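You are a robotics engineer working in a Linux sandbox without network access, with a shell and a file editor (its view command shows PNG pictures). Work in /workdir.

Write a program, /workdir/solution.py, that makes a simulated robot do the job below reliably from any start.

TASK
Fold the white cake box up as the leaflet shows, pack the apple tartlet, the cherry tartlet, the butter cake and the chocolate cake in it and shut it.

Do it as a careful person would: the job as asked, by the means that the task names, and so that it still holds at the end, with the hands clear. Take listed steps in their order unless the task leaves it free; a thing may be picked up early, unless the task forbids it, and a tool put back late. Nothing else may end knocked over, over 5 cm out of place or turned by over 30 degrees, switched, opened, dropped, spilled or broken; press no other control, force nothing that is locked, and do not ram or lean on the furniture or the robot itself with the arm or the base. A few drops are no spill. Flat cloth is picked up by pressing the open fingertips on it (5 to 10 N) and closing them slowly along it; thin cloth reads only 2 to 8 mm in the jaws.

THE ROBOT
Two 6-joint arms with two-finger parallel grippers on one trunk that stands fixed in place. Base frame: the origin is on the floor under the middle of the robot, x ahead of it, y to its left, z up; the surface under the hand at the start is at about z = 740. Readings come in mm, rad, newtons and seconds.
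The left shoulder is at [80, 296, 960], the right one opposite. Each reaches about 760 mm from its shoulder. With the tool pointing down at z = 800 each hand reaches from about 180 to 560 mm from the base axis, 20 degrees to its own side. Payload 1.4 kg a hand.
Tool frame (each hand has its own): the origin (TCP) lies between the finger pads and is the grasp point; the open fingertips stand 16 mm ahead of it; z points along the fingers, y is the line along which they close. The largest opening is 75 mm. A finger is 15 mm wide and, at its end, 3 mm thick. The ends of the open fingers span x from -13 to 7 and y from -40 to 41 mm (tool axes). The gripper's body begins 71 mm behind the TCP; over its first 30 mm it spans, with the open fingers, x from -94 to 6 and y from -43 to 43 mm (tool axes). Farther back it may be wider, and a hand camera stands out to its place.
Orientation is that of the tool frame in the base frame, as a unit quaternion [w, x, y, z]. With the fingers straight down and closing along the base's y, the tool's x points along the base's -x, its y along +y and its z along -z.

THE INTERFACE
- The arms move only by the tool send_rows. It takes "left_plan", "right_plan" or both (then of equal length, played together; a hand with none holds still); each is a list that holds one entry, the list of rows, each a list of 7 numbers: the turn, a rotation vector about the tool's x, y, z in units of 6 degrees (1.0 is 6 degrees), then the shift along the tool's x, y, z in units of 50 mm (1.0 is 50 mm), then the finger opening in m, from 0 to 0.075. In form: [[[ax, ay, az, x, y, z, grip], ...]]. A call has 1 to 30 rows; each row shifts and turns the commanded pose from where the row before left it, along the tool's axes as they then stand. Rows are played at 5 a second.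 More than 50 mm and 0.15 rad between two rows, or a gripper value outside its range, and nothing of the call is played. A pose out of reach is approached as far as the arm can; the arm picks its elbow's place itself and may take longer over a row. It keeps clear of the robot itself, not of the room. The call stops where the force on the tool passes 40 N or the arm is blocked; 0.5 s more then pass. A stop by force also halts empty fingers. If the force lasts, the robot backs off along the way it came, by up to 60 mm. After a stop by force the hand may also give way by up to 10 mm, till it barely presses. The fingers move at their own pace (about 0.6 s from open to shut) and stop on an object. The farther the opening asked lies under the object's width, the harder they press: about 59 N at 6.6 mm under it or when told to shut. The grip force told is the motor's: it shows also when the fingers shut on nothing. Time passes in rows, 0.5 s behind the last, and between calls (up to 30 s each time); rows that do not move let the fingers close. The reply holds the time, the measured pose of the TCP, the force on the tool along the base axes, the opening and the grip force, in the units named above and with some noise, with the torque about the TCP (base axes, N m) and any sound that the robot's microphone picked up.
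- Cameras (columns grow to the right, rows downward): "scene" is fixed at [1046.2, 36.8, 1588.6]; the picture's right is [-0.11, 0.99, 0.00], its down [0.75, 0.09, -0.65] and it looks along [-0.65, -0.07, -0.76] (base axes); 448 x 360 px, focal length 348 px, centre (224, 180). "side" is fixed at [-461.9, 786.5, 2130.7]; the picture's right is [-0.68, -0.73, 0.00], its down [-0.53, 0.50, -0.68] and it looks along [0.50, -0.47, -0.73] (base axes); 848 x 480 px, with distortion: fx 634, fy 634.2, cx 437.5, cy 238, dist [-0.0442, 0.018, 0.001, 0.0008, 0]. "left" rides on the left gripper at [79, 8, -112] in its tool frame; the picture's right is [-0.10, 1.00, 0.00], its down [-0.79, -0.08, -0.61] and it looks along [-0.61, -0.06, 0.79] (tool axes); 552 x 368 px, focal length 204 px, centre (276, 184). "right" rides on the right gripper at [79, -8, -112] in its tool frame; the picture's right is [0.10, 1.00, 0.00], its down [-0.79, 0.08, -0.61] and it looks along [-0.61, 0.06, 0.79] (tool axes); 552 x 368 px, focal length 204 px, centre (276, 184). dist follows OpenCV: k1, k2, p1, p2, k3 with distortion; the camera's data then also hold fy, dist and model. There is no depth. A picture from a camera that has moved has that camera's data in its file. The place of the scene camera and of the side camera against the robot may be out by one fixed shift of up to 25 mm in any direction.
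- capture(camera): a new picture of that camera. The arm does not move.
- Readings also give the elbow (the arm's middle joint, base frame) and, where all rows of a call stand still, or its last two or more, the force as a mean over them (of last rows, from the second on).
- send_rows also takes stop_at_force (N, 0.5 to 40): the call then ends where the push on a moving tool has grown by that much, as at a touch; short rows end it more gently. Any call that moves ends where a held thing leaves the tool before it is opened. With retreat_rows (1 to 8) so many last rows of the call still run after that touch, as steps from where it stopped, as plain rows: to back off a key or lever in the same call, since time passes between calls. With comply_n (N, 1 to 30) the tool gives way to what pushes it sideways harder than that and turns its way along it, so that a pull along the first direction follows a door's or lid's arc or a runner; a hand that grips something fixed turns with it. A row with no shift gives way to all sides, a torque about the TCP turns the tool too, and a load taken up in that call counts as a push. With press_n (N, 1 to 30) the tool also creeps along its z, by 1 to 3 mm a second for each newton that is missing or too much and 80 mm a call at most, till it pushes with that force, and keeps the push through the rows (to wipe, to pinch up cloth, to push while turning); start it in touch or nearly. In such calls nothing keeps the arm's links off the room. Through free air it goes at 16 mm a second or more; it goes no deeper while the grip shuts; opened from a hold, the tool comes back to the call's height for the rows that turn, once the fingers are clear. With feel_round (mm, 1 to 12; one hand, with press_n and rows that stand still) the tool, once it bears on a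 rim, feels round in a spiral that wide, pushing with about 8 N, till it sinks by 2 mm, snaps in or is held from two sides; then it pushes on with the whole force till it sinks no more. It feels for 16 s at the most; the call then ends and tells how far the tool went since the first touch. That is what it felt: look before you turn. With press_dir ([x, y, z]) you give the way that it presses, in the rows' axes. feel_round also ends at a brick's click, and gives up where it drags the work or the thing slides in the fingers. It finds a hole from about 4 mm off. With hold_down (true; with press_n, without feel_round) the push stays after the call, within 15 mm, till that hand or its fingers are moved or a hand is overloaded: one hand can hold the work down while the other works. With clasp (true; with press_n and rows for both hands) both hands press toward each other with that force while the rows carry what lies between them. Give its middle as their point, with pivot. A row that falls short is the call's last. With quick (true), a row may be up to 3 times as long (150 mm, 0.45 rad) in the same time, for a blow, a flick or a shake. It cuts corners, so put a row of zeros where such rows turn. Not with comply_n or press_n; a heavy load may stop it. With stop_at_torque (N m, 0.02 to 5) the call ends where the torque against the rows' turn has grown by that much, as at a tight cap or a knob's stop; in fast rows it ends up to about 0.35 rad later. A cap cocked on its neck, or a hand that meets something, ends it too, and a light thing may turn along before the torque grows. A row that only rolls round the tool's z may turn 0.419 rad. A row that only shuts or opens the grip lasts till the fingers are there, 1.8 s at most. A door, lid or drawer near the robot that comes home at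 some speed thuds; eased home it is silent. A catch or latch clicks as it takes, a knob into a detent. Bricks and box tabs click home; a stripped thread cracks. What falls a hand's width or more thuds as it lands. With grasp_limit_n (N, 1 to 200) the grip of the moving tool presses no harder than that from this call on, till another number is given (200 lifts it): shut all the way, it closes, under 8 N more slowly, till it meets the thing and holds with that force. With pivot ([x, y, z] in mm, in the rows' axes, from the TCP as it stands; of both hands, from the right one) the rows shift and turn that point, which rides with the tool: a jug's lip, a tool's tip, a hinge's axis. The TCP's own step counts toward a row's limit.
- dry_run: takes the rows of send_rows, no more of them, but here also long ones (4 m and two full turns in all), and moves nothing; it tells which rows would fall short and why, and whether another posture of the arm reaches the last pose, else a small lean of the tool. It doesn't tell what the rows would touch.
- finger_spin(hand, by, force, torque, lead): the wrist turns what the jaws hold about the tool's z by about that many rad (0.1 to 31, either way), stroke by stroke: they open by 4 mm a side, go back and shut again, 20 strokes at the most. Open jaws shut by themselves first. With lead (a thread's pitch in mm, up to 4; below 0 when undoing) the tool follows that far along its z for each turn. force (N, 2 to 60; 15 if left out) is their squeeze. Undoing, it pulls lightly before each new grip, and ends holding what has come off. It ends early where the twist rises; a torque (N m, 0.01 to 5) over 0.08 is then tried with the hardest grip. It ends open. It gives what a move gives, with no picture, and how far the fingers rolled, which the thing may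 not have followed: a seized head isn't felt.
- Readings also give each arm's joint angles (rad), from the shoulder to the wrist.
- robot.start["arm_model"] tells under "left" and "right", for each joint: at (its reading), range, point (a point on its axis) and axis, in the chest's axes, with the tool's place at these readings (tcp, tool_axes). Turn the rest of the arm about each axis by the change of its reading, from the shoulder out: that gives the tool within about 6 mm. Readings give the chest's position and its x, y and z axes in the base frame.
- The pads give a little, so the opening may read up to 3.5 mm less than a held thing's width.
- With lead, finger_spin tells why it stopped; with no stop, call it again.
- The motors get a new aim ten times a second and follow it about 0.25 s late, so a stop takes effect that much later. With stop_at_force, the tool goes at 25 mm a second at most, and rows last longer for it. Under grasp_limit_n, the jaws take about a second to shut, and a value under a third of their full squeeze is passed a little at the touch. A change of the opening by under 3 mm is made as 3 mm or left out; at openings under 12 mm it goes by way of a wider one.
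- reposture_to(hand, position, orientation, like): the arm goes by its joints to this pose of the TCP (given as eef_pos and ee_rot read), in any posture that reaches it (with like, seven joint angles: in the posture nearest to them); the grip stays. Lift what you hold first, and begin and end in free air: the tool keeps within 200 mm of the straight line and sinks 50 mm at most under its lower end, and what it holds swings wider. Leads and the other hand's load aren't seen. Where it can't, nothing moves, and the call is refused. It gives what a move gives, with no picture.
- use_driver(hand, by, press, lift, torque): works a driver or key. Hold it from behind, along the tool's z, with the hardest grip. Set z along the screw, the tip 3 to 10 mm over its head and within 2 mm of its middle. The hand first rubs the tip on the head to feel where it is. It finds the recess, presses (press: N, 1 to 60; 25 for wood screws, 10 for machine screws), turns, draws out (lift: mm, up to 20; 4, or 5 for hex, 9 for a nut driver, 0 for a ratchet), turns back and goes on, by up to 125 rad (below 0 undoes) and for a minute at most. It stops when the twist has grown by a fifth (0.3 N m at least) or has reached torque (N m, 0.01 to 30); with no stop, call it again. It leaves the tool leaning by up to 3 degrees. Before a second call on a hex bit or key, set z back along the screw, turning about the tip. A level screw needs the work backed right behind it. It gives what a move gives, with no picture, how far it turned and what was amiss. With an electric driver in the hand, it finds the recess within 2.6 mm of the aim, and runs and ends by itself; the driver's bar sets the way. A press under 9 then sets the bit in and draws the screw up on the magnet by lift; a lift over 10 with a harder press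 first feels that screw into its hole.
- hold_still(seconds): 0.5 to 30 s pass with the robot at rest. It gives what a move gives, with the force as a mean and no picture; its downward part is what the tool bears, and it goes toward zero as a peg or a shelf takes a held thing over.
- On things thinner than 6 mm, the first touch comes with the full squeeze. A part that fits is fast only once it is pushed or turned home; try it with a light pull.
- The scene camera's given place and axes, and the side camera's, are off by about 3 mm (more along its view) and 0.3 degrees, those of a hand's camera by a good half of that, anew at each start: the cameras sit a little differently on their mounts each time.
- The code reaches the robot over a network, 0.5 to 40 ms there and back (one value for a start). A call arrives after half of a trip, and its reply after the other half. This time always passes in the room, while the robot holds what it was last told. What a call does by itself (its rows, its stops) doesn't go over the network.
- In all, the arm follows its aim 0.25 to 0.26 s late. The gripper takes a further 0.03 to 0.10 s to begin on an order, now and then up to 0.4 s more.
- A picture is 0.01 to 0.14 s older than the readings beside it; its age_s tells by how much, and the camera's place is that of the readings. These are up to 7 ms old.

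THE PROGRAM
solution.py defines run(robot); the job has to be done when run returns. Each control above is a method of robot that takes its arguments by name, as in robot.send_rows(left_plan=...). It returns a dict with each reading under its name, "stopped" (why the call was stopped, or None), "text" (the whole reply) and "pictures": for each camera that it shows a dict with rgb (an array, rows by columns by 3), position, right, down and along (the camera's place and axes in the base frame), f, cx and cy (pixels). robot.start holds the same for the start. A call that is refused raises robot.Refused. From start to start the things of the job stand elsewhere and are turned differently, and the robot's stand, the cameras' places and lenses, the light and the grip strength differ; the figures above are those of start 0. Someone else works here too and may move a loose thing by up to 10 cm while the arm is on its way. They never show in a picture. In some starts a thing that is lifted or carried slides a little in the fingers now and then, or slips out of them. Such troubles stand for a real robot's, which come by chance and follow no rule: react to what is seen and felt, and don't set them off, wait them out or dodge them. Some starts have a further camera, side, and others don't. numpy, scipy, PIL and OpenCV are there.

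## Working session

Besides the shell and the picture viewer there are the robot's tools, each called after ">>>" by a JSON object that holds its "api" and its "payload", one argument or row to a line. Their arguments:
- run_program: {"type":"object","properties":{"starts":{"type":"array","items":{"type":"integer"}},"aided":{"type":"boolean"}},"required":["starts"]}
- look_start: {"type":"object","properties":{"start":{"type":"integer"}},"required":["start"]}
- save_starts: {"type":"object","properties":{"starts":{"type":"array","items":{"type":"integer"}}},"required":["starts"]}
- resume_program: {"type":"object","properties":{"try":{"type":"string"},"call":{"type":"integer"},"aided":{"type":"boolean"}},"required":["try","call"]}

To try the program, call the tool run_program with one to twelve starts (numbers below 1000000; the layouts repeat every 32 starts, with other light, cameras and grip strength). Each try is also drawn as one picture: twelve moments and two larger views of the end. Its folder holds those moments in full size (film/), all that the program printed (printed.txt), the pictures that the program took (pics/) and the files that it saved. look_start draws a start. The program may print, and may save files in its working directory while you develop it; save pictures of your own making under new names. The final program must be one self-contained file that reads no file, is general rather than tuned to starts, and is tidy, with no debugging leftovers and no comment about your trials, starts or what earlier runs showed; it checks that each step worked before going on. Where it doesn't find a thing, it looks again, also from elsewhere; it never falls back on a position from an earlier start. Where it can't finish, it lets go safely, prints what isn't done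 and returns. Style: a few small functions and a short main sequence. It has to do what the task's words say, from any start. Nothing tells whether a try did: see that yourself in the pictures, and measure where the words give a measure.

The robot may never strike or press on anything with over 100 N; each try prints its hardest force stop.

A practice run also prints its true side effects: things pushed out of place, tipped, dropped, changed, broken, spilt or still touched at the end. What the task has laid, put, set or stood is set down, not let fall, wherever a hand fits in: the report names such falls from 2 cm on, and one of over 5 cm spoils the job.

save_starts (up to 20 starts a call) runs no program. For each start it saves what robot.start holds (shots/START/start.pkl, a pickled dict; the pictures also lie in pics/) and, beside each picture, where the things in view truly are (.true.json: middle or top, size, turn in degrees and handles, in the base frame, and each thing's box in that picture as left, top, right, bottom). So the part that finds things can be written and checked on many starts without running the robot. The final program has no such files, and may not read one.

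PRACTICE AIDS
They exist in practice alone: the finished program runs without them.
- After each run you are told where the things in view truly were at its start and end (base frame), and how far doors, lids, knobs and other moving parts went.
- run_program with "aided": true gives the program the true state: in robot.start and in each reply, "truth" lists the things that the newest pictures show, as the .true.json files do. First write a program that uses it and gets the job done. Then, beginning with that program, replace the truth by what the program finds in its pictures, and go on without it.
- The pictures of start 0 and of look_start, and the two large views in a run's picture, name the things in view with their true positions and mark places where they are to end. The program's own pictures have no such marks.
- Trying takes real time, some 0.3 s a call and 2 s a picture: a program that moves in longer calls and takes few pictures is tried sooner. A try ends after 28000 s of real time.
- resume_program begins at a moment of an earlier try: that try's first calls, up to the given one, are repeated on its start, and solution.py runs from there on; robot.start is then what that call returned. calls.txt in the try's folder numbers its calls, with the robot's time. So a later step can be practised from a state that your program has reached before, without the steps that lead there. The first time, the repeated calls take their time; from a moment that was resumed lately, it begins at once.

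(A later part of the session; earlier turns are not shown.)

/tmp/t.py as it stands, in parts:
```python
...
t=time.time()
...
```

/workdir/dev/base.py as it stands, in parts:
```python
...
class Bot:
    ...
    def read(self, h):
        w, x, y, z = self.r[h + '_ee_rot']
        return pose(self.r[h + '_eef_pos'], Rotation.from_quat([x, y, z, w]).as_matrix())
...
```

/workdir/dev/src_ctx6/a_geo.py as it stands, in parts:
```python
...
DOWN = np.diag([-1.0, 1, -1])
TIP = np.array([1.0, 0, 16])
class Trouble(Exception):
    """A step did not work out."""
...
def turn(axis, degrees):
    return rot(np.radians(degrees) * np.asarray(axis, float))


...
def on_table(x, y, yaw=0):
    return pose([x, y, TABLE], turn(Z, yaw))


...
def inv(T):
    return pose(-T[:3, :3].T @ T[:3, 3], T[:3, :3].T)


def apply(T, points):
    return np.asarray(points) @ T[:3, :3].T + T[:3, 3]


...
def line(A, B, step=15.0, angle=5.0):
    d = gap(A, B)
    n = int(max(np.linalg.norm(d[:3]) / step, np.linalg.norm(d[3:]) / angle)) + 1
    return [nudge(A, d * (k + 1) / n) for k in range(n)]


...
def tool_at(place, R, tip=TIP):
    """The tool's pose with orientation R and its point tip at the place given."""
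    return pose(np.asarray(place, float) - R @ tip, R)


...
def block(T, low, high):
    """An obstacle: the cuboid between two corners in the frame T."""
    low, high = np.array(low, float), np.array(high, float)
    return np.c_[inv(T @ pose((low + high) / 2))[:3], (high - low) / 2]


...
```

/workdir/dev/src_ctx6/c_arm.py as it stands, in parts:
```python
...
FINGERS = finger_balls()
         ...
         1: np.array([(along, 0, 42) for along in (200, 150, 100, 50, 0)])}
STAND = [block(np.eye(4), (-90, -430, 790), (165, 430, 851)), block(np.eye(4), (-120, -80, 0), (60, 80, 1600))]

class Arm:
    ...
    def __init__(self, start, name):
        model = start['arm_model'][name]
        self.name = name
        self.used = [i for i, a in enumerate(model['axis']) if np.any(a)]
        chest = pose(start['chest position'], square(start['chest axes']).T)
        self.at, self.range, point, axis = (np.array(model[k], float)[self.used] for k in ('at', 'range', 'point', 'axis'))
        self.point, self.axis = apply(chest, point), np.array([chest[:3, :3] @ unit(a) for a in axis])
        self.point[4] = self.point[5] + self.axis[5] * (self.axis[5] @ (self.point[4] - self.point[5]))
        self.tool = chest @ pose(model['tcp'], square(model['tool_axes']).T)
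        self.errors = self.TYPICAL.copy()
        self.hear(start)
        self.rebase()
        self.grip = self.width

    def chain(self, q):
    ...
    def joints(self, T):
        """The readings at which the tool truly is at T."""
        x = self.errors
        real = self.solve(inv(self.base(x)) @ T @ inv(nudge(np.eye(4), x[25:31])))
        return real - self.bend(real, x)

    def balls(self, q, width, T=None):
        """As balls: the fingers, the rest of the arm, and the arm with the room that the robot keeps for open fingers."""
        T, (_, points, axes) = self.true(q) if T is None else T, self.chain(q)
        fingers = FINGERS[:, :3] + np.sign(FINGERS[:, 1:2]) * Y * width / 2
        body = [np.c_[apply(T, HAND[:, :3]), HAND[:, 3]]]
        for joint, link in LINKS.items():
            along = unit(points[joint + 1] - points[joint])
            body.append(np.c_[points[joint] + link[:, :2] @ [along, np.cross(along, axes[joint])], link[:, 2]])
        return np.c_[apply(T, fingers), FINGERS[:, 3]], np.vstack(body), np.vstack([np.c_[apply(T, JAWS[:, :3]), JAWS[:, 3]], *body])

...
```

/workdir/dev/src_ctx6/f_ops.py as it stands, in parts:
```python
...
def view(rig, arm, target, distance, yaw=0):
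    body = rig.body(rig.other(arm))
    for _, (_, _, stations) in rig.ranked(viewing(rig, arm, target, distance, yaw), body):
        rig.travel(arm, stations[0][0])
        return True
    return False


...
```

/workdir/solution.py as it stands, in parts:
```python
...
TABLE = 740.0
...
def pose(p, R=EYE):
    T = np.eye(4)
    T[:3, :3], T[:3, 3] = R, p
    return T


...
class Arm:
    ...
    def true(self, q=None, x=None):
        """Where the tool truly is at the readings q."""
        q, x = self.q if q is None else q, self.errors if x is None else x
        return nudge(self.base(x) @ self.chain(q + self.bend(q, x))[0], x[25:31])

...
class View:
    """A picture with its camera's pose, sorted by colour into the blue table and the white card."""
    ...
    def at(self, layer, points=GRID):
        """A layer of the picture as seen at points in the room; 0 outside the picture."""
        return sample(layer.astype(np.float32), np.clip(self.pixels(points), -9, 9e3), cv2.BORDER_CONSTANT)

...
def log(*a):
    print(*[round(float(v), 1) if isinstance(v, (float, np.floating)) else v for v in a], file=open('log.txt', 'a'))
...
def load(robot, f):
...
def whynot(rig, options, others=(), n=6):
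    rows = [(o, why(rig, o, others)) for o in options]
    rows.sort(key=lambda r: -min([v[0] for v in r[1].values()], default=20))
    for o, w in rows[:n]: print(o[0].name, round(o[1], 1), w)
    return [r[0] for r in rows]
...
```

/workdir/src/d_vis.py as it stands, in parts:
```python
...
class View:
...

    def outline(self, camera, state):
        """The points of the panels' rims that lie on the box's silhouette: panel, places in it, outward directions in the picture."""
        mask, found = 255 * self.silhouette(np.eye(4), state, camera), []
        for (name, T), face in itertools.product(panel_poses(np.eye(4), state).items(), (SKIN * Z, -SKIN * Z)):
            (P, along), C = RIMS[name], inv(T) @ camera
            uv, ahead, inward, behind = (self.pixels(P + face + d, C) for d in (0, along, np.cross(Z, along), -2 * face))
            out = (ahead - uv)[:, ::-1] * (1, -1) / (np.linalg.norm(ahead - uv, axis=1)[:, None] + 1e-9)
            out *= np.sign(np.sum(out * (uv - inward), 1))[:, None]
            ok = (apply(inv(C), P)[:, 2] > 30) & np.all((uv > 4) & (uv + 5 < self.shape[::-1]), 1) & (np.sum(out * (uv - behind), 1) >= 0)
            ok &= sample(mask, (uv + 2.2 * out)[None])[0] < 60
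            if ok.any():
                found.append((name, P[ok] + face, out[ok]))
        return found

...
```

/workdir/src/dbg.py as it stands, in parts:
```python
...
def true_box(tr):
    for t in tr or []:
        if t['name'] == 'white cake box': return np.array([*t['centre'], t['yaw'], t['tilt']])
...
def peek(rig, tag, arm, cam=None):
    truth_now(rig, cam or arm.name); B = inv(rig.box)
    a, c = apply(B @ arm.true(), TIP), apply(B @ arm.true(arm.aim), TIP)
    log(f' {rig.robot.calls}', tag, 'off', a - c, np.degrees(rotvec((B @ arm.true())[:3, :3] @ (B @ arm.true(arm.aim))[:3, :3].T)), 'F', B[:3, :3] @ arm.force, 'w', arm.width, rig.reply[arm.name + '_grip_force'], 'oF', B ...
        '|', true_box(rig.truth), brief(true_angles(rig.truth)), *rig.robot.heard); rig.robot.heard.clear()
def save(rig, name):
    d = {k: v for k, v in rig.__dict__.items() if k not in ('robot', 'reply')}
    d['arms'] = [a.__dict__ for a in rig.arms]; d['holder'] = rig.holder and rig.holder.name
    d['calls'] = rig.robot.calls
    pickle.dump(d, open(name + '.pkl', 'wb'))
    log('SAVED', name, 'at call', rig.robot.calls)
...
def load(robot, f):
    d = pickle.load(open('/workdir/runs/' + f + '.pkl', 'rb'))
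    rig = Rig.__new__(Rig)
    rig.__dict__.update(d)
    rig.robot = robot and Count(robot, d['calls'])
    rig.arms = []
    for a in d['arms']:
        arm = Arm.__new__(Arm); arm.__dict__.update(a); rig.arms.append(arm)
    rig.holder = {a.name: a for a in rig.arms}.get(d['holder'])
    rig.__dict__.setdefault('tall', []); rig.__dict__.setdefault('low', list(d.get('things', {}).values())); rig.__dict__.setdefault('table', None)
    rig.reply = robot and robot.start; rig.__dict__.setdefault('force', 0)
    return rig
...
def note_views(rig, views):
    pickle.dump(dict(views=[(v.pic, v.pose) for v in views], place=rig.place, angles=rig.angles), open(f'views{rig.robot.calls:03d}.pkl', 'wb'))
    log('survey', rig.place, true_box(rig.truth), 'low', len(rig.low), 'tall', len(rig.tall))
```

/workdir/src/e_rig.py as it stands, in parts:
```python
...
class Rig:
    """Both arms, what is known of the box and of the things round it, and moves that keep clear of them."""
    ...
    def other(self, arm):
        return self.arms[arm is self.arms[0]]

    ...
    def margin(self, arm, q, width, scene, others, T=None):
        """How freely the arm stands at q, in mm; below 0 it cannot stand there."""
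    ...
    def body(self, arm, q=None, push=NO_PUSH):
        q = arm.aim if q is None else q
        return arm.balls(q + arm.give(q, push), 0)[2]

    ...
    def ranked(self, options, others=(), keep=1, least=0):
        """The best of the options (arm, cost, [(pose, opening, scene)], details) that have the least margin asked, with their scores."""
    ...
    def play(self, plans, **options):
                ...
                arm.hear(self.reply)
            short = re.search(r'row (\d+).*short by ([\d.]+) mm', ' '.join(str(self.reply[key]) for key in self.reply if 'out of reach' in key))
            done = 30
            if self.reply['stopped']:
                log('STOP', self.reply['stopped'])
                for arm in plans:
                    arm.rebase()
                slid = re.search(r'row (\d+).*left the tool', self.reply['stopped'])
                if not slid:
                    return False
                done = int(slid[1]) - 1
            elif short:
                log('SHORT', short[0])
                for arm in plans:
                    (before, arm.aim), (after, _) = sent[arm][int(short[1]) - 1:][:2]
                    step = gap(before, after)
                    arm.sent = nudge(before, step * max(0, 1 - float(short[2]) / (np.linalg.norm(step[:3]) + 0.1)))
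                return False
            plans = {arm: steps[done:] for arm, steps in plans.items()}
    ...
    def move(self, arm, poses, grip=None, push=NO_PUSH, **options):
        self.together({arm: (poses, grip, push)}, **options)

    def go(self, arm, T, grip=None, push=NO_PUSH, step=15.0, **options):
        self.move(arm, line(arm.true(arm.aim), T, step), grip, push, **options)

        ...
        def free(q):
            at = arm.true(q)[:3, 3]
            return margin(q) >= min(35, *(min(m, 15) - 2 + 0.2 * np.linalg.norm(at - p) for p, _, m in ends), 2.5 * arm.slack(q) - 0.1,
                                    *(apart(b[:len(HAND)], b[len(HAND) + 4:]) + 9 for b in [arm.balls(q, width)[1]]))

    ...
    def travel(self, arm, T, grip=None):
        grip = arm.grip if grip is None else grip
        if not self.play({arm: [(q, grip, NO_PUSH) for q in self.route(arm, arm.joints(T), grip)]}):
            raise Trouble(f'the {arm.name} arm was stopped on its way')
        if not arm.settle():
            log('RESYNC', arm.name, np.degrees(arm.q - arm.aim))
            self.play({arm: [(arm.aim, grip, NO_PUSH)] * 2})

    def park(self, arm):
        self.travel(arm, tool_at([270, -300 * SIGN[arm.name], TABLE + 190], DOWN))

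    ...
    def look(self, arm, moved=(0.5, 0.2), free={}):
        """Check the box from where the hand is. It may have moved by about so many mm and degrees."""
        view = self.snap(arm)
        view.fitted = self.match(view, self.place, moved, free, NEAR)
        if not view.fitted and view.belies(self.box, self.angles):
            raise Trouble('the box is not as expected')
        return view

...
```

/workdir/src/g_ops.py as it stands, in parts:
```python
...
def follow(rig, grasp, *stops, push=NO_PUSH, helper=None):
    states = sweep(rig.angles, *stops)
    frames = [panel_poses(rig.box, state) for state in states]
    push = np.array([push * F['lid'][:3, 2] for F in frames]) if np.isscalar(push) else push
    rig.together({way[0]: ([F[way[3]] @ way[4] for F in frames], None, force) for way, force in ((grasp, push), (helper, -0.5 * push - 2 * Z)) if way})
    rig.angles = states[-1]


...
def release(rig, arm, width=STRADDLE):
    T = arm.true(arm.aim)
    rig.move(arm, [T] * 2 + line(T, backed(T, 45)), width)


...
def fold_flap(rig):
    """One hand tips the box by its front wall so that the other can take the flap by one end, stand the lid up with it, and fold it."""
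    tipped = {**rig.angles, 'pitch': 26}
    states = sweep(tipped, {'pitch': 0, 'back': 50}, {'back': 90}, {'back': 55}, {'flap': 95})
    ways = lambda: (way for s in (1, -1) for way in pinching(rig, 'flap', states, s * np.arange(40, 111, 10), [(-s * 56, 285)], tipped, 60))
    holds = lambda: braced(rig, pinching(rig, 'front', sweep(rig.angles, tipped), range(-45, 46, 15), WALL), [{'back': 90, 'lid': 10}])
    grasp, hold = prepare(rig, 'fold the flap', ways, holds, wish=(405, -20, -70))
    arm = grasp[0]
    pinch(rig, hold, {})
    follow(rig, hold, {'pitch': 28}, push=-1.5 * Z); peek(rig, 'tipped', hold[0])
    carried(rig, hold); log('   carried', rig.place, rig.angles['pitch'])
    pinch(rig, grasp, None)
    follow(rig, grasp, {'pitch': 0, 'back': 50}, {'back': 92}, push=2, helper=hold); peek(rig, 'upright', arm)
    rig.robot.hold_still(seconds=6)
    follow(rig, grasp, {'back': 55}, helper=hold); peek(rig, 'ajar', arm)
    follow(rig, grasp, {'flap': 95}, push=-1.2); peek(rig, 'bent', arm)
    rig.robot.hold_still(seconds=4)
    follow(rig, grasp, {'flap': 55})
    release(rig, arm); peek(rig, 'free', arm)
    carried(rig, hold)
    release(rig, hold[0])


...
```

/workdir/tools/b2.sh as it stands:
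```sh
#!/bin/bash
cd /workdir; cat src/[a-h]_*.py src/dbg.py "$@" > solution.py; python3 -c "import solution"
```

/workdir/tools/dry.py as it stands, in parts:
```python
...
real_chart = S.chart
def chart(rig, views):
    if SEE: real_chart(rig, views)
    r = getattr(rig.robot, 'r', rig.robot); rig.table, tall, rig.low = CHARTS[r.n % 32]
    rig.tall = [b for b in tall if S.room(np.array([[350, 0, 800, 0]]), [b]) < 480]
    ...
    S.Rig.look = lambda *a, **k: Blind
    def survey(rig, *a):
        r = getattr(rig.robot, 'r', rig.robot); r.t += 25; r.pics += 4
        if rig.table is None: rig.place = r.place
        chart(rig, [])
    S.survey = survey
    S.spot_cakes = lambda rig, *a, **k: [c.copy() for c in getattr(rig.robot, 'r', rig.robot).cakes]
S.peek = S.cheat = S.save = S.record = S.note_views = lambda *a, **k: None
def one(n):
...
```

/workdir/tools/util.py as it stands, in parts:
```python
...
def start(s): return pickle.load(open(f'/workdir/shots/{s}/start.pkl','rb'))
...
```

View /workdir/view/out.png

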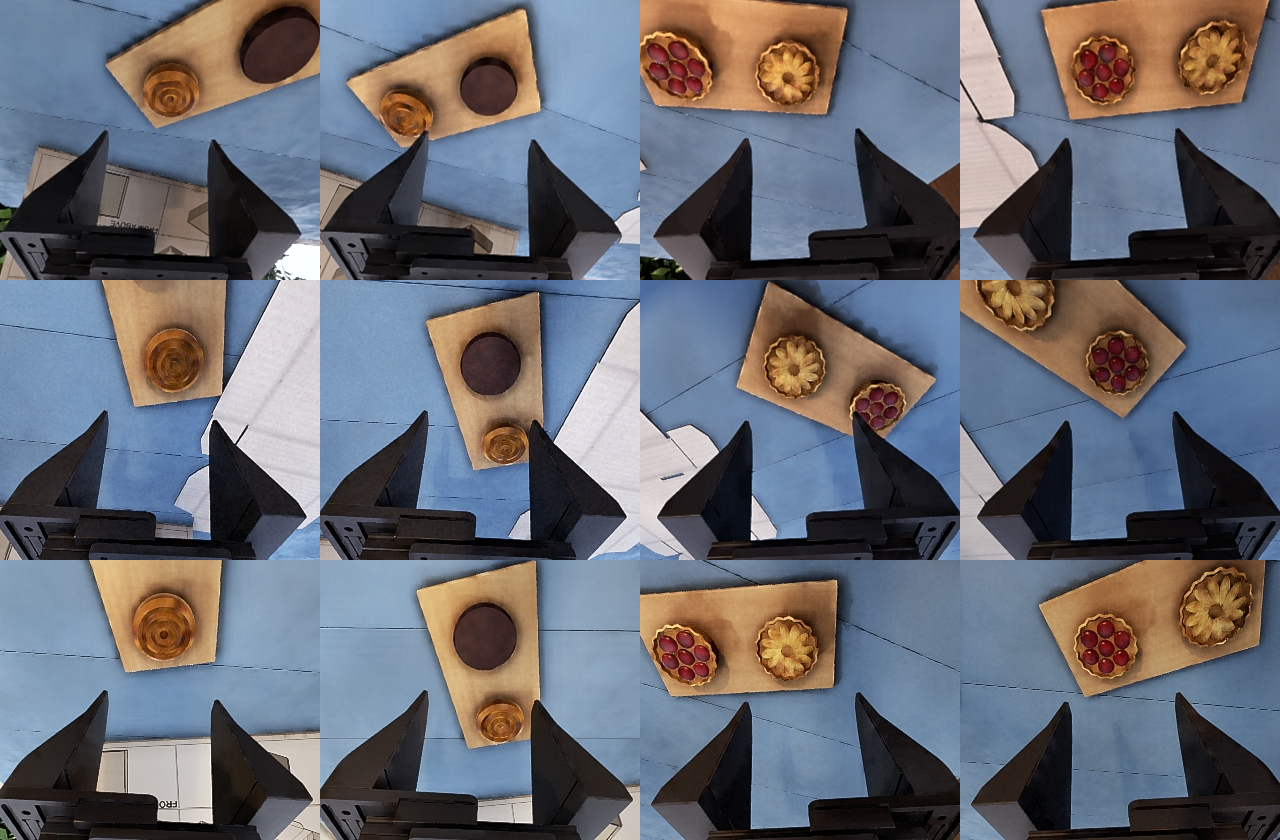

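```bash
cd /workdir && cat > tools/cakes.py <<'E'
import sys, pickle, glob, json, time
sys.path.insert(0, '/workdir')
import numpy as np, cv2, solution as S
from solution import *
NAMES = 'apple tartlet', 'cherry tartlet', 'butter cake', 'chocolate cake'
def truth(n):
    th = {t['name']: t for f in glob.glob(f'/workdir/shots/{n % 32}/pics/*.true.json') for t in json.load(open(f))['things']}
    return np.array([th[k]['centre'][:2] for k in NAMES])
def discs(view, around, height=26):
    steps = np.arange(-240, 240, 1.5)
    grid = np.stack(np.meshgrid(around[0] + steps, around[1] + steps, [TABLE + height]), -1)[:, :, 0]
    shade = np.log(view.at(view.rgb, grid) + 12)
    slope = (cv2.Sobel(shade, -1, 1, 0) + 1j * cv2.Sobel(shade, -1, 0, 1)) ** 2
    edge = slope.sum(2) / (np.abs(slope).sum(2) + 0.3)
    ring = steps[140:181] + 1j * steps[140:181, None]
    disc, ring = np.abs(ring) < 21, np.exp(2j * np.angle(ring) - (np.abs(ring) - 25) ** 2 / 4)
    fit = sum(cv2.filter2D(part(edge), -1, part(ring) / np.abs(ring).sum()) for part in (np.real, np.imag))
    warm = cv2.filter2D(view.at(view.rgb[..., 0] > 1.25 * view.rgb[..., 2], grid), -1, disc / disc.sum())
    peaks = (fit > 0.2) & (fit == cv2.dilate(fit, np.ones((25, 25))))
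    return [(grid[i, j, :2], fit[i, j], warm[i, j], np.exp(shade[i - 12:i + 13, j - 12:j + 13].mean((0, 1))) - 12) for i, j in np.argwhere(peaks)]
def views():
    for s in (2, 7, 26):
        for f in sorted(glob.glob(f'/workdir/runs/044_start{s}/cake*.pkl')):
            d = pickle.load(open(f, 'rb')); v = View(d['pic']); v.pose = d['pose']; yield s, f[-11:], v
        for pic, P in pickle.load(open(glob.glob(f'/workdir/runs/044_start{s}/views*.pkl')[0], 'rb'))['views']:
            v = View(pic); v.pose = P; yield s, 'survey', v
    for n in range(52):
        st = pickle.load(open(f'/workdir/shots/{n}/start.pkl', 'rb'))
        for cam in ('left', 'right'): yield n, cam, View(st['pictures'][cam])
if __name__ == '__main__':
    good = {k: [] for k in range(4)}; bad = []
    for s, tag, v in views():
        T = truth(s); t = time.time()
        for p, fit, warm, col in discs(v, v.pose[:2, 3] + [60, 0]):
            d = np.linalg.norm(T - p, axis=1); k = d.argmin(); dist = np.linalg.norm(np.r_[p, 766] - v.pose[:3, 3])
            if d[k] < 25: good[k].append((fit, warm, dist, d[k], *col, np.log(col[1] / col[0]), np.log(col[2] / col[0])))
            else: bad.append((round(fit, 2), round(warm, 2), s, tag, p.round(), round(dist)))
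            if tag.startswith('cake') and d[k] < 25: print(s, tag, k, p - T[k], round(fit, 2), round(warm, 2), round(dist), col)
    np.set_printoptions(precision=2)
    for k in good:
        g = np.array(good[k]); g = g[g[:, 1] > 0.6]; print(NAMES[k], len(g), len(good[k])); print(np.percentile(g, (0, 10, 50, 90, 100), axis=0))
    print(len(bad), *sorted([b for b in bad if b[1] > 0.5], key=lambda b: -b[0])[:12], sep='\n'); print(time.time() - t)
E
python3 tools/cakes.py 2>&1 | grep -v Warn
```

```text
  return [(grid[i, j, :2], fit[i, j], warm[i, j], np.exp(shade[i - 12:i + 13, j - 12:j + 13].mean((0, 1))) - 12) for i, j in np.argwhere(peaks)]
  ret = um.true_divide(
2 cake024.pkl 2 [-7.9  2.2] 0.65 1.0 178 [125.3  71.   31.3]
2 cake024.pkl 3 [-0.9 -2.3] 0.81 1.0 175 [58.  35.6 32.6]
2 cake026.pkl 2 [-11.    8.7] 0.58 1.0 202 [127.3  73.   32.1]
2 cake026.pkl 3 [-1.   2.7] 0.87 1.0 180 [69.7 44.7 42.1]
2 cake031.pkl 1 [-6.3 -5.9] 0.64 1.0 195 [123.5  49.4  39.9]
2 cake031.pkl 0 [-11.3  -7.4] 0.61 1.0 174 [169.5 110.4  53.7]
2 cake033.pkl 1 [-7.4 -8.6] 0.57 1.0 176 [108.9  37.8  28.1]
2 cake033.pkl 0 [ -1.9 -13.1] 0.57 1.0 188 [150.3  96.6  46.9]
7 cake022.pkl 3 [6.7 7.2] 0.21 0.04 172 [1.1 0.9 1. ]
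7 cake022.pkl 2 [-2.8  5.2] 0.76 1.0 176 [107.2  60.5  25.9]
7 cake024.pkl 3 [0.6 3.6] 0.88 0.96 176 [58.7 39.4 41.6]
7 cake024.pkl 2 [-2.9  3.1] 0.65 1.0 215 [123.6  75.7  38. ]
7 cake027.pkl 0 [ 3.3 -0.6] 0.6 1.0 177 [152.2 108.   60. ]
7 cake027.pkl 1 [-1.7 -1.6] 0.54 0.99 203 [91.3 43.2 41.8]
7 cake029.pkl 0 [6.8 0.3] 0.47 0.98 182 [122.5  86.4  47.8]
7 cake029.pkl 1 [-1.2  0.8] 0.58 1.0 176 [72.8 26.2 23.7]
26 cake024.pkl 2 [-10.9   1.3] 0.72 1.0 170 [132.6  72.9  27.3]
26 cake026.pkl 3 [-4.9  2.1] 0.9 1.0 171 [65.3 42.4 39.3]
26 cake026.pkl 2 [-7.9  1.1] 0.6 1.0 208 [141.6  82.3  35.8]
26 cake030.pkl 1 [ 2.5 -4.6] 0.61 1.0 202 [126.8  51.7  42.4]
26 cake030.pkl 0 [ 4.  -5.6] 0.56 1.0 177 [173.9 121.3  59.4]
26 cake032.pkl 1 [ 2.6 -6.1] 0.52 1.0 177 [107.6  35.2  26.4]
26 cake032.pkl 0 [  4.1 -13.1] 0.49 1.0 183 [138.3  94.4  46.4]
apple tartlet 43 44
[[  0.27   0.94 173.74   1.7     nan    nan    nan    nan    nan]
 [  0.41   1.   183.7    4.37    nan    nan    nan    nan    nan]
 [  0.54   1.   365.86  13.82    nan    nan    nan    nan    nan]
 [  0.61   1.   425.21  22.32    nan    nan    nan    nan    nan]
 [  0.66   1.   438.18  24.33    nan    nan    nan    nan    nan]]
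cherry tartlet 49 49
[[  0.28   0.7  175.67   1.45  44.65  23.81  17.24  -1.12  -1.47]
 [  0.44   1.   202.93   4.79  81.62  34.93  25.8   -1.01  -1.31]
 [  0.52   1.   357.85  13.1  108.85  46.84  34.94  -0.81  -1.15]
 [  0.59   1.   436.99  22.41 128.17  63.18  47.81  -0.62  -0.86]
 [  0.65   1.   449.58  24.66 152.19  84.08  62.99  -0.53  -0.78]]
butter cake 36 38
[[  0.24   0.63 170.01   0.91    nan    nan    nan    nan    nan]
 [  0.43   1.   205.17   3.24    nan    nan    nan    nan    nan]
 [  0.59   1.   351.68  11.7     nan    nan    nan    nan    nan]
 [  0.7    1.   422.66  21.06    nan    nan    nan    nan    nan]
 [  0.78   1.   461.24  24.35    nan    nan    nan    nan    nan]]
chocolate cake 36 40
[[  0.26   0.64 170.61   0.91    nan    nan    nan    nan    nan]
 [  0.47   0.85 240.87   2.45    nan    nan    nan    nan    nan]
 [  0.84   1.   380.65  11.93    nan    nan    nan    nan    nan]
 [  0.89   1.   437.86  18.69    nan    nan    nan    nan    nan]
 [  0.92   1.   492.89  23.22    nan    nan    nan    nan    nan]]
2128
(np.float32(0.9), np.float32(1.0), 18, 'right', array([ 343., -195.]), 362)
(np.float32(0.89), np.float32(1.0), 48, 'right', array([ 328., -362.]), 407)
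(np.float32(0.89), np.float32(1.0), 49, 'right', array([ 358., -240.]), 414)
(np.float32(0.88), np.float32(1.0), 50, 'right', array([ 339., -194.]), 379)
(np.float32(0.87), np.float32(1.0), 42, 'right', array([ 380., -276.]), 391)
(np.float32(0.86), np.float32(1.0), 10, 'right', array([ 370., -272.]), 434)
(np.float32(0.85), np.float32(1.0), 24, 'right', array([ 360., -195.]), 377)
(np.float32(0.82), np.float32(0.88), 32, 'right', array([ 363., -209.]), 383)
(np.float32(0.8), np.float32(1.0), 40, 'right', array([ 432., -278.]), 411)
(np.float32(0.79), np.float32(1.0), 0, 'right', array([ 362., -210.]), 389)
(np.float32(0.74), np.float32(0.94), 11, 'right', array([ 422., -178.]), 380)
(np.float32(0.74), np.float32(1.0), 43, 'right', array([ 436., -237.]), 481)
0.0368497371673584
```

```bash
cd /workdir && python3 - <<'E'
import re
def sub(f, a, b):
    s = open(f).read(); assert s.count(a) == 1, (f, a, s.count(a)); open(f, 'w').write(s.replace(a, b))
sub('src/d_vis.py', '''    def outline(self, camera, state):''', '''    def cakes(self, around, top):
        """The warm-coloured discs of a cake's size at that height: their places, how sure they are, and how much green they have."""
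        steps = np.arange(-240, 240, 1.5)
        grid = np.stack(np.meshgrid(around[0] + steps, around[1] + steps, [top]), -1)[:, :, 0]
        rgb = self.at(self.rgb, grid)
        slope = (cv2.Sobel(np.log(rgb + 12), -1, 1, 0) + 1j * cv2.Sobel(np.log(rgb + 12), -1, 0, 1)) ** 2
        edge, near = slope.sum(2) / (np.abs(slope).sum(2) + 0.3), steps[140:181] + 1j * steps[140:181, None]
        ring, disc = np.exp(2j * np.angle(near) - (np.abs(near) - 25) ** 2 / 4), np.abs(near) < 21
        fit = sum(cv2.filter2D(part(edge), -1, part(ring) / np.abs(ring).sum()) for part in (np.real, np.imag))
        warm, green = (cv2.filter2D(np.float32(layer), -1, disc / disc.sum()) for layer in (rgb[..., 0] > 1.2 * rgb[..., 2], rgb[..., 1]))
        peaks = (fit > 0.36) & (warm > 0.6) & (fit == cv2.dilate(fit, np.ones((25, 25))))
        return list(zip(grid[peaks], fit[peaks], green[peaks]))

    def outline(self, camera, state):''')
sub('src/c_arm.py', '''        self.grip = self.width
''', '''        self.grip, self.load = self.width, NO_LOAD
''')
sub('src/c_arm.py', '''STAND = [''', '''NO_LOAD = np.zeros((0, 4))
STAND = [''')
sub('src/c_arm.py', '''        fingers = FINGERS[:, :3] + np.sign(FINGERS[:, 1:2]) * Y * width / 2
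''', '''        fingers = np.r_[FINGERS + np.outer(np.sign(FINGERS[:, 1]), [0, width / 2, 0, 0]), self.load]
''')
sub('src/c_arm.py', '''np.c_[apply(T, fingers), FINGERS[:, 3]]''', '''np.c_[apply(T, fingers[:, :3]), fingers[:, 3]]''')
sub('src/c_arm.py', '''As balls: the fingers, the rest''', '''As balls: the fingers with their load, the rest''')
sub('src/e_rig.py', '''                if not slid:
                    return False
''', '''                if slid and len(arm.load):
                    arm.load = NO_LOAD
                    return False
                if not slid:
                    return False
''')
sub('src/dbg.py', '''arm.__dict__.update(a); rig.arms''', '''arm.load = NO_LOAD; arm.__dict__.update(a); rig.arms''')
sub('src/f_find.py', '''    chart(rig, views)
''', '''    chart(rig, views)
    rig.cakes = spot_cakes(rig, views)
''')
sub('src/f_find.py', '''def survey(rig''', '''def spot_cakes(rig, views):
    """The tops of the cakes on the table: those on the left first, and on each side the lighter first."""
    found = []
    for view in views:
        for top, sure, green in view.cakes(view.pose[:2, 3] + (60, 0), TABLE + 26):
            if cv2.pointPolygonTest(rig.table, (top[0], top[1]), True) > -20:
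                found.append((np.linalg.norm(top - view.pose[:3, 3]) / sure, -green, top))
    cakes = []
    for _, shade, top in sorted(found, key=lambda f: f[0]):
        if all(np.linalg.norm(top - other) > 42 for *_, other in cakes):
            cakes.append((top[1] < rig.place[1], shade, top))
    return [top for *_, top in sorted(cakes[:4], key=lambda cake: cake[:2])]


def survey(rig''')
sub('src/g_ops.py', '''    follow(rig, grasp, {'flap': 55})
    release(rig, arm); peek''', '''    follow(rig, grasp, {'flap': 55})
    rig.angles['back'] = 39
    release(rig, arm); peek''')
sub('src/dbg.py', "'low', len(rig.low), 'tall', len(rig.tall))", "'low', len(rig.low), 'tall', len(rig.tall), 'cakes', *[c[:2].round() for c in rig.cakes])")
E
cat > src/h_pack.py <<'E'


BERTHS = [(-35, 31), (35, 31), (-35, -28), (35, -28)]
CAKE = np.array([(17 * np.cos(a), 17 * np.sin(a), -9) for a in np.radians(range(0, 360, 60))])


def packed(rig, top):
    return np.all(np.abs(apply(inv(rig.box), top)[:2]) < (80, 66))


def cake_blocks(top):
    return [block(on_table(*top[:2], yaw), (-24, -14, 0), (24, 14, top[2] - TABLE)) for yaw in (0, 60, 120)]


def gripping(rig, arm, top, lean, width):
    """Ways for the fingers to stand on either side of a cake, leaned that much about the line along which they close."""
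    away, scene = top - arm.point[0], rig.scene(['floor'])
    for yaw in range(-105, 106, 15):
        R = turn(Z, yaw + np.degrees(np.arctan2(away[1], away[0]))) @ turn(Y, -lean) @ DOWN
        T = tool_at(top - (15 - lean / 12) * Z, R, TIP + (lean / 4.5 - 5) * X)
        yield arm, abs(yaw) / 40, [(pose((TABLE + 78 - top[2]) * Z) @ T, width, scene), (pose(25 * Z) @ T, width, scene), (T, width, scene)], top


def packing(rig, top, berths):
    """The best way to take a cake and the best way to set it in the box with the same lean."""
    ways = []
    for arm, lean in itertools.product(rig.arms, (0, 10, 20, 28, 35, 42)):
        takes = rig.ranked(gripping(rig, arm, top, lean, 75))
        sets = takes and rig.ranked((arm, cost + k / 2, *rest) for k, berth in enumerate(berths) for _, cost, *rest in gripping(rig, arm, berth, lean, 60))
        if sets:
            ways.append((min(takes[0][0], 12) + 2 * sets[0][0] - lean / 10, takes[0][1], sets[0][1]))
    if not ways:
        raise Trouble('no way to pack a cake')
    return max(ways, key=lambda way: way[0])[1:]


def take(rig, option):
    """Come over a cake, look where it is till the hand is right above it, grip it lightly and lift it."""
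    arm, _, ((above, *_), _, (T, *_)), top = option
    rig.park(rig.other(arm))
    rig.travel(arm, above, 75)
    shift = np.zeros(3)
    for rise in (32, 32, 32):
        rig.go(arm, pose(shift + rise * Z) @ T, step=10)
        view = rig.snap(arm); note_cake(rig, view, top)
        off = min((seen - top - shift for seen, *_ in view.cakes(top, top[2])), key=np.linalg.norm, default=np.full(3, 99))
        log('  cake off', off)
        if np.linalg.norm(off) > 25:
            raise Trouble('a cake is not where it was')
        shift += off
        if np.linalg.norm(off) < 6:
            break
    T = pose(shift) @ T
    rig.move(arm, [pose(up * Z) @ T for up in (32, 26, 20, 14, 9, 5, 2, 0)]); peek(rig, 'round', arm)
    rig.move(arm, [T] * 3, 0, grasp_limit_n=3.5); peek(rig, 'gripped', arm)
    if not 40 < arm.width < 58:
        raise Trouble('missed a cake')
    arm.load, arm.source = np.c_[apply(inv(T), top + shift + CAKE), np.full(len(CAKE), 9)], T
    rig.go(arm, pose(shift) @ above, step=8); peek(rig, 'lifted', arm)


def set_down(rig, arm, T):
    rig.move(arm, line(arm.true(arm.aim), pose(45 * Z) @ T, 8) + line(pose(45 * Z) @ T, pose(6 * Z) @ T, 7) + [pose(up * Z) @ T for up in (3, 1, 0, -1)]); peek(rig, 'set', arm)
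    arm.load = NO_LOAD
    rig.move(arm, [T] * 3 + line(T, pose(60 * Z) @ T, 8), 60, grasp_limit_n=200); peek(rig, 'left', arm)


def carry(rig, arm, T):
    """Take a cake straight across at its height if that way is free."""
    scene, others = rig.scene(), rig.body(rig.other(arm))
    if all(rig.margin(arm, arm.joints(P), arm.width, scene, others, P) > 0 for P in line(arm.true(arm.aim), T, 20)):
        rig.go(arm, T, step=20)
    else:
        rig.travel(arm, T)


def pack(rig):
    """Set each cake that is still outside on a free part of the box's floor."""
    for k, top in enumerate(rig.cakes):
        if not packed(rig, top):
            others = rig.cakes[:k] + rig.cakes[k + 1:]
            rig.low = [part for other in others for part in cake_blocks(other)]
            berths = [p for p in apply(rig.box, np.c_[BERTHS, [21] * 4]) if all(np.linalg.norm(p - other) > 40 for other in others)]
            grasp, (arm, _, stations, berth) = packing(rig, top, berths)
            log('plan pack', arm.name, top.round(), apply(inv(rig.box), berth).round(), 'lean', np.degrees(np.arccos(-stations[0][0][2, 2])))
            take(rig, grasp)
            carry(rig, arm, stations[0][0])
            before = rig.box
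            rig.look(arm); peek(rig, 'over', arm)
            set_down(rig, arm, rig.box @ inv(before) @ stations[-1][0])
            rig.cakes[k] = berth
E
cat >> src/dbg.py <<'E'
def true_cakes(rig):
    B = inv(on_table(*true_box(rig.truth)[[0, 1, 3]])) if true_box(rig.truth) is not None else np.eye(4)
    return [(t['name'][:4], apply(B, t['centre']).round(), t.get('tilt')) for t in rig.truth or [] if t['name'].endswith(('tartlet', 'cake'))]
def note_cake(rig, view, top):
    pickle.dump(dict(pic=view.pic, pose=view.pose, truth=rig.truth, top=top), open(f'cake{rig.robot.calls:03d}.pkl', 'wb'))
E
cat > dev/h2.py <<'E'
def run(robot):
    rig = load(robot, '040_start20/flap')
    rig.angles['back'] = 39
    rig.low = []
    survey(rig, {'back': 5, 'flap': 8}); save(rig, 'cal')
    pack(rig); log(true_cakes(rig))
    survey(rig); log(true_cakes(rig)); save(rig, 'packed')
E
tools/b2.sh dev/h2.py; sed -i 's/^S.peek = S.cheat = S.save = S.record = S.note_views = /S.peek = S.cheat = S.save = S.record = S.note_views = S.note_cake = S.true_cakes = /' tools/dry.py
python3 - <<'E'
s=open('/workdir/tools/dry.py').read()
s=s.replace("""        chart(rig, [])
    S.survey = survey
    S.spot_cakes = lambda rig, *a, **k: [c.copy() for c in getattr(rig.robot, 'r', rig.robot).cakes]
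""","""        chart(rig, []); rig.cakes = [c + 9 * S.Z for c in r.cakes]
    S.survey = survey
    def snap(rig, arm):
        r = getattr(rig.robot, 'r', rig.robot)
        class V: cakes = staticmethod(lambda *a: [(c + 9 * S.Z, 1, 1) for c in r.cakes])
        return V
    S.Rig.snap = snap
""")
open('/workdir/tools/dry.py','w').write(s)
E
python3 tools/dry.py -v 20; python3 tools/dry.py -v -see 20
```

```text
20: TROUBLE no free way for the right arm sim 25s cpu 1s moves 0
    plan pack left [360. 291. 766.] [-35.  31.  21.] lean 10
20: TROUBLE no way to pack a cake sim 86s cpu 4s moves 0
    plan pack left [359. 292. 766.] [-35. -28.  21.] lean 0
    plan pack left [357. 377. 766.] [-35.  31.  21.] lean 10
```

```bash
cd /workdir && cat > /tmp/t.py <<'E'
import sys; sys.path.insert(0,'/workdir')
from solution import *
rig = load(None, '040_start20/flap'); rig.angles['back']=39; print(rig.place, rig.angles)
rig.low=[]
arm=rig.arms[0]
for lean in (0,10,20,28):
    print('lean',lean); whynot(rig, gripping(rig, arm, np.array([294,-331,766.]), lean, 75), n=1)
    for b in BERTHS: print(b, end=' '); whynot(rig, gripping(rig, arm, apply(rig.box,[*b,21]), lean, 60), n=1)
E
python3 /tmp/t.py
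```

```text
[393.5 -23.9 -69.8] {'left side': 89.2, 'right side': 89.5, 'front': 89.4, 'top': 89.0, 'left front ear': 89.6, 'inner': 90.2, 'right front ear': 89.6, 'right back ear': 91.7, 'back': 39, 'left back ear': 91.9, 'left wing': 102.2, 'right wing': 95.8, 'lid': 0.2, 'flap': 52.9}
lean 0
right 2.6 {}
(-35, 31) right 0.4 {'body-box': (2, 2), 'fing-box': (-3, 2)}
(35, 31) right 2.6 {}
(-35, -28) right 1.5 {}
(35, -28) right 0.4 {}
lean 10
right 2.6 {}
(-35, 31) right 0.4 {}
(35, 31) right 0.8 {}
(-35, -28) right 1.1 {}
(35, -28) right 0.8 {}
lean 20
right 2.6 {}
(-35, 31) right 0.4 {}
(35, 31) right 1.1 {}
(-35, -28) right 0.8 {}
(35, -28) right 0.8 {}
lean 28
right 2.2 {}
(-35, 31) right 0.8 {'body-box': (12, 2), 'fing-box': (15, 2)}
(35, 31) right 0.4 {'body-box': (13, 2)}
(-35, -28) right 0.4 {}
(35, -28) right 0.4 {}
```

```bash
cd /workdir && python3 - <<'E'
def sub(f, a, b):
    s = open(f).read(); assert s.count(a) == 1, (f, a, s.count(a)); open(f, 'w').write(s.replace(a, b))
sub('src/h_pack.py', '''    for k, top in enumerate(rig.cakes):
''', '''    log('plan cakes', *rig.cakes)
    for k, top in enumerate(rig.cakes):
''')
E
tools/b2.sh dev/h2.py; python3 tools/dry.py -v -see 20
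```

```text
20: TROUBLE no way to pack a cake sim 86s cpu 4s moves 0
    plan cakes [358.5 291.9 766. ] [357.  377.4 766. ] [ 376.7 -323.6  766. ]
    plan pack left [359. 292. 766.] [-35. -28.  21.] lean 0
    plan pack left [357. 377. 766.] [-35.  31.  21.] lean 10
```

```bash
cd /workdir && cat > /tmp/t.py <<'E'
import sys,glob; sys.path.insert(0,'/workdir')
from solution import *
d=pickle.load(open(glob.glob('/workdir/runs/044_start26/views*.pkl')[0],'rb'))
ims=[]
for pic,P in d['views']:
    v=View(pic); v.pose=P; print(P[:3,3].round(), P[:3,2].round(2))
    im=v.at(v.rgb)[::-1,::-1].transpose(1,0,2)[50:,20:-20].astype(np.uint8).copy()
    ims.append(im)
cv2.imwrite('/workdir/view/out.png',np.vstack([np.hstack(ims[i:i+4]) for i in (0,4)])[...,::-1])
E
python3 /tmp/t.py
```

```text
[ 324.  -89. 1037.] [ 0.5  0.5 -0.7]
[366.  -9. 951.] [-0.2  0.6 -0.8]
[300.  37. 946.] [ 0.6 -0.  -0.8]
[ 347. -309. 1069.] [ 0.6  0.1 -0.8]
[ 307.  105. 1043.] [ 0.4 -0.5 -0.8]
[316.  33. 958.] [ 0.6  0.1 -0.8]
[380.  99. 953.] [-0.1 -0.6 -0.8]
[ 289.  307. 1053.] [ 0.7 -0.1 -0.7]
```

View /workdir/view/out.png

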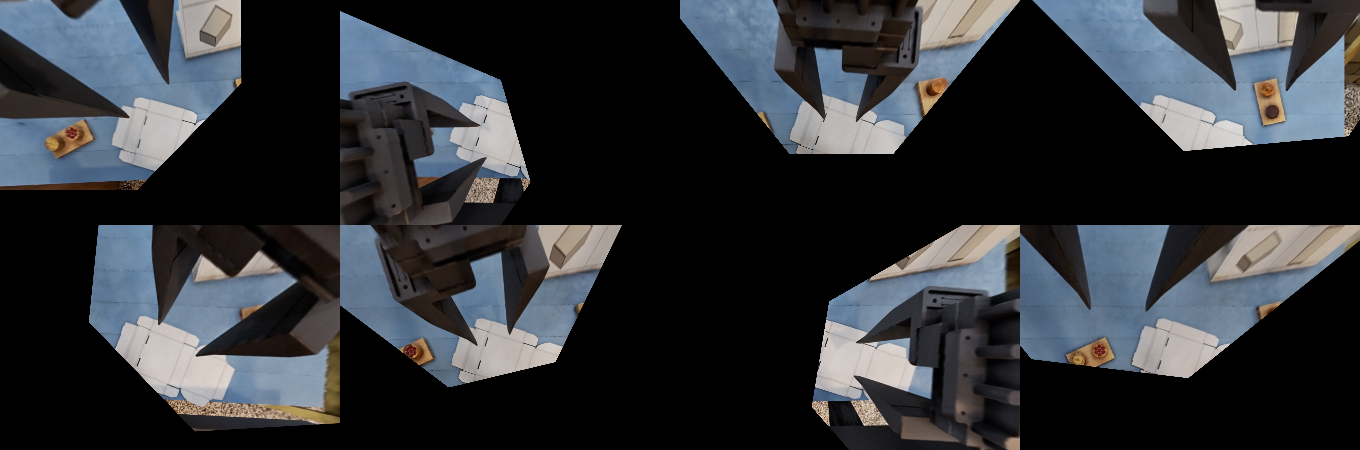

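```bash
cd /workdir && cat dev/g2.py dev/g3.py | head -60; grep -n "pry\|bend" dev/g[4-9].py dev/g1[01].py | head -20; tools/S 041_start20 | cut -c1-230 | tail -32
```

```text
SIDE_EDGES = [(134, y) for y in (0, 30, -30, 55, -55)]
def run(robot):
    rig = begin(robot)
    calibrate(rig); save(rig, 'cal')
    for side in ('left side', 'right side'):
        pry(rig, side, SIDE_EDGES, [(103, y) for y in (0, -35, 35)]); save(rig, 'pried' + side[0])
    for side in ('left side', 'right side'):
        bend(rig, side, SIDE_EDGES, [(x, y) for x in (-15, -40) for y in (0, -45, 45)], 158, 4.2); save(rig, 'bent' + side[0])
def run(robot):
    rig = load(robot, '024_start20/bentr')
    cheat(rig)
    for ear in ('right front ear', 'right back ear', 'left front ear', 'left back ear'):
        tuck(rig, ear); cheat(rig); save(rig, ear.replace(' ', '_'))
dev/g9.py:5:        bend(rig, wing, WING_EDGES, [(x, y) for x in (-15, -45) for y in (135, 170, 205)], 160, 4.5, (345, 0, -90)); cheat(rig); save(rig, 'bent' + wing[0])
   more -0.1
   more -0.6
   more -0.5
   more 0.5
   more 1.1
 419 over off [-0.5 -1.4  3.3] [-0.7  0.1  0. ] F [-0.3  1.5  2.9] w 70.4 0.8 oF [-0.9 -0.9 11. ] | [395.  -7. 741.  -1.   0.] bac=90.6 fla=52.8 lw=102.1 lid=54.4 rw=95.7
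 422 at flap off [1.2 1.6 0.9] [ 0.4 -0.2  0.2] F [ 0.2 -1.  -1.2] w 0.0 37.8 oF [-1.3  2.   3.1] | [395.  -7. 741.  -1.   0.] bac=90.6 fla=52.8 lw=102.1 lid=54.7 rw=95.7
 424 touch off [-1.   2.7 -0.2] [0.  0.2 0.3] F [ 0.5 -1.   1. ] w 0.0 38.1 oF [-0.6  1.8  1.9] | [395.  -7. 741.  -1.   0.] bac=90.6 fla=52.8 lw=102.1 lid=54.8 rw=95.7
  at bac=88.8 fla=64.5 lid=58.6 more [ 0.  -0.   0.1] L -0.4
 426 flap off [-1.7  0.  -1.2] [-0.1  0.7 -0.2] F [ 0.8 -1.4  1.3] w 0.0 38.5 oF [ 0.2 -0.2  1.7] | [394.  -7. 741.  -1.   0.] bac=90.5 fla=64.6 lw=102.1 lid=56.9 rw=95.7
  at bac=87.3 fla=79.9 lid=60.8 more [ 0.  -0.   0.3] L -0.4
 428 flap off [-2.  -0.  -1.5] [-0.5  0.5 -0.1] F [ 0.3 -2.   1.6] w 0.0 38.6 oF [-0.2  2.6  0.2] | [394.  -7. 741.  -1.   0.] bac=89.8 fla=80.8 lw=102.1 lid=58.4 rw=95.7
  at bac=86.2 fla=91.4 lid=62.4 more [ 0.  -0.1  0.6] L -0.4
 430 flap off [-2.5  0.5 -2.3] [-0.4  0.5 -0. ] F [ 0.8 -3.3  1. ] w 0.0 38.1 oF [-0.7  2.6  2.1] | [394.  -7. 741.  -1.   0.] bac=88.6 fla=93.0 lw=102.1 lid=60.2 rw=95.7
  at bac=85.0 fla=103.0 lid=64.0 more [ 0.  -0.6  0.6] L -0.4
 432 flap off [-3.7  4.4  0.2] [0.4 0.1 0.6] F [-0.5 -5.2  0.3] w 0.0 37.9 oF [-1.4  3.6  1. ] | [394.  -7. 741.  -1.   0.] bac=88.8 fla=112.3 lw=102.1 lid=60.2 rw=95.7
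  at bac=85.0 fla=103.0 lid=64.0 more [ 0.  -1.2  0.6] L -0.3
 434 flap off [-3.3  4.3  0.1] [0.3 0.1 0.4] F [-0.5 -3.1  1.1] w 0.0 38.4 oF [-1.   3.8  1.5] | [394.  -7. 741.  -1.   0.] bac=88.8 fla=112.5 lw=102.1 lid=60.2 rw=95.7
  at bac=85.0 fla=102.8 lid=67.8 more [ 0.  -2.   0.5] L 0.1
 436 flap off [-2.8  6.3  0.5] [0.2 0.4 0.5] F [-0.6 -2.9  0.2] w 0.0 38.4 oF [-0.6  2.9  1.3] | [394.  -7. 741.  -1.   0.] bac=89.9 fla=117.3 lw=102.1 lid=61.2 rw=95.7
  at bac=85.0 fla=102.4 lid=73.4 more [ 0.  -2.7  0.3] L 0.5
 438 flap off [-2.1  5.8  1.8] [ 0.4 -0.2  0.8] F [ 0.  -2.   0.7] w 0.0 38.8 oF [-1.6  2.9  2.3] | [394.  -7. 741.  -1.   0.] bac=90.6 fla=117.2 lw=102.1 lid=64.9 rw=95.7
  at bac=85.0 fla=102.2 lid=77.2 more [ 0.  -3.3  0.1] L 0.8
 440 flap off [-1.9  4.8  1.5] [ 0.3 -0.   0.6] F [-0.1 -2.2  0. ] w 0.0 37.8 oF [-2.4  2.2  1.8] | [394.  -7. 741.  -1.   0.] bac=90.6 fla=115.6 lw=102.1 lid=68.3 rw=95.7
  at bac=85.0 fla=102.0 lid=81.0 more [ 0.  -3.9 -0.1] L 0.7
 442 flap off [-3.2  4.4  1.2] [0.1 0.3 0.9] F [ 0.6 -0.1  0.7] w 0.0 37.4 oF [-2.5  3.4  2.8] | [394.  -7. 741.  -1.   0.] bac=90.6 fla=115.2 lw=102.1 lid=72.1 rw=95.7
SAVED entered at call 442
 444 out off [-0.9  4.3  0.6] [ 0.2 -0.1  0.5] F [ 1.3  0.8 -0.6] w 0.0 38.0 oF [-0.   1.7  3.6] | [394. -10. 741.  -1.   0.] bac=86.3 fla=92.0 lw=102.1 lid=81.7 rw=95.7
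 447 home off [-6.2 -4.2 -5.9] [-2.6  1.3 -0.5] F [-3.3 -3.3 16.9] w 0.0 38.2 oF [-0.6  0.3  0.7] | [394. -10. 741.  -2.   0.] bac=87.8 fla=84.7 lw=101.9 lid=93.7 rw=95.7
 451 shut off [1.2 1.2 1.1] [-0.2  0.  -0.1] F [ 0.9 -0.2 -0.9] w 0.0 37.8 oF [-0.3  0.1 -1. ] | [395.  -9. 742.  -1.   0.] bac=87.5 fla=84.6 lw=101.9 lid=93.8 rw=95.7
 453 later off [1.2 1.2 1.1] [-0.2  0.  -0.1] F [ 0.9 -0.2 -0.9] w 0.0 37.8 oF [-0.3  0.1 -1. ] | [395.  -9. 742.  -1.   0.] bac=87.5 fla=84.6 lw=101.9 lid=93.8 rw=95.7
```

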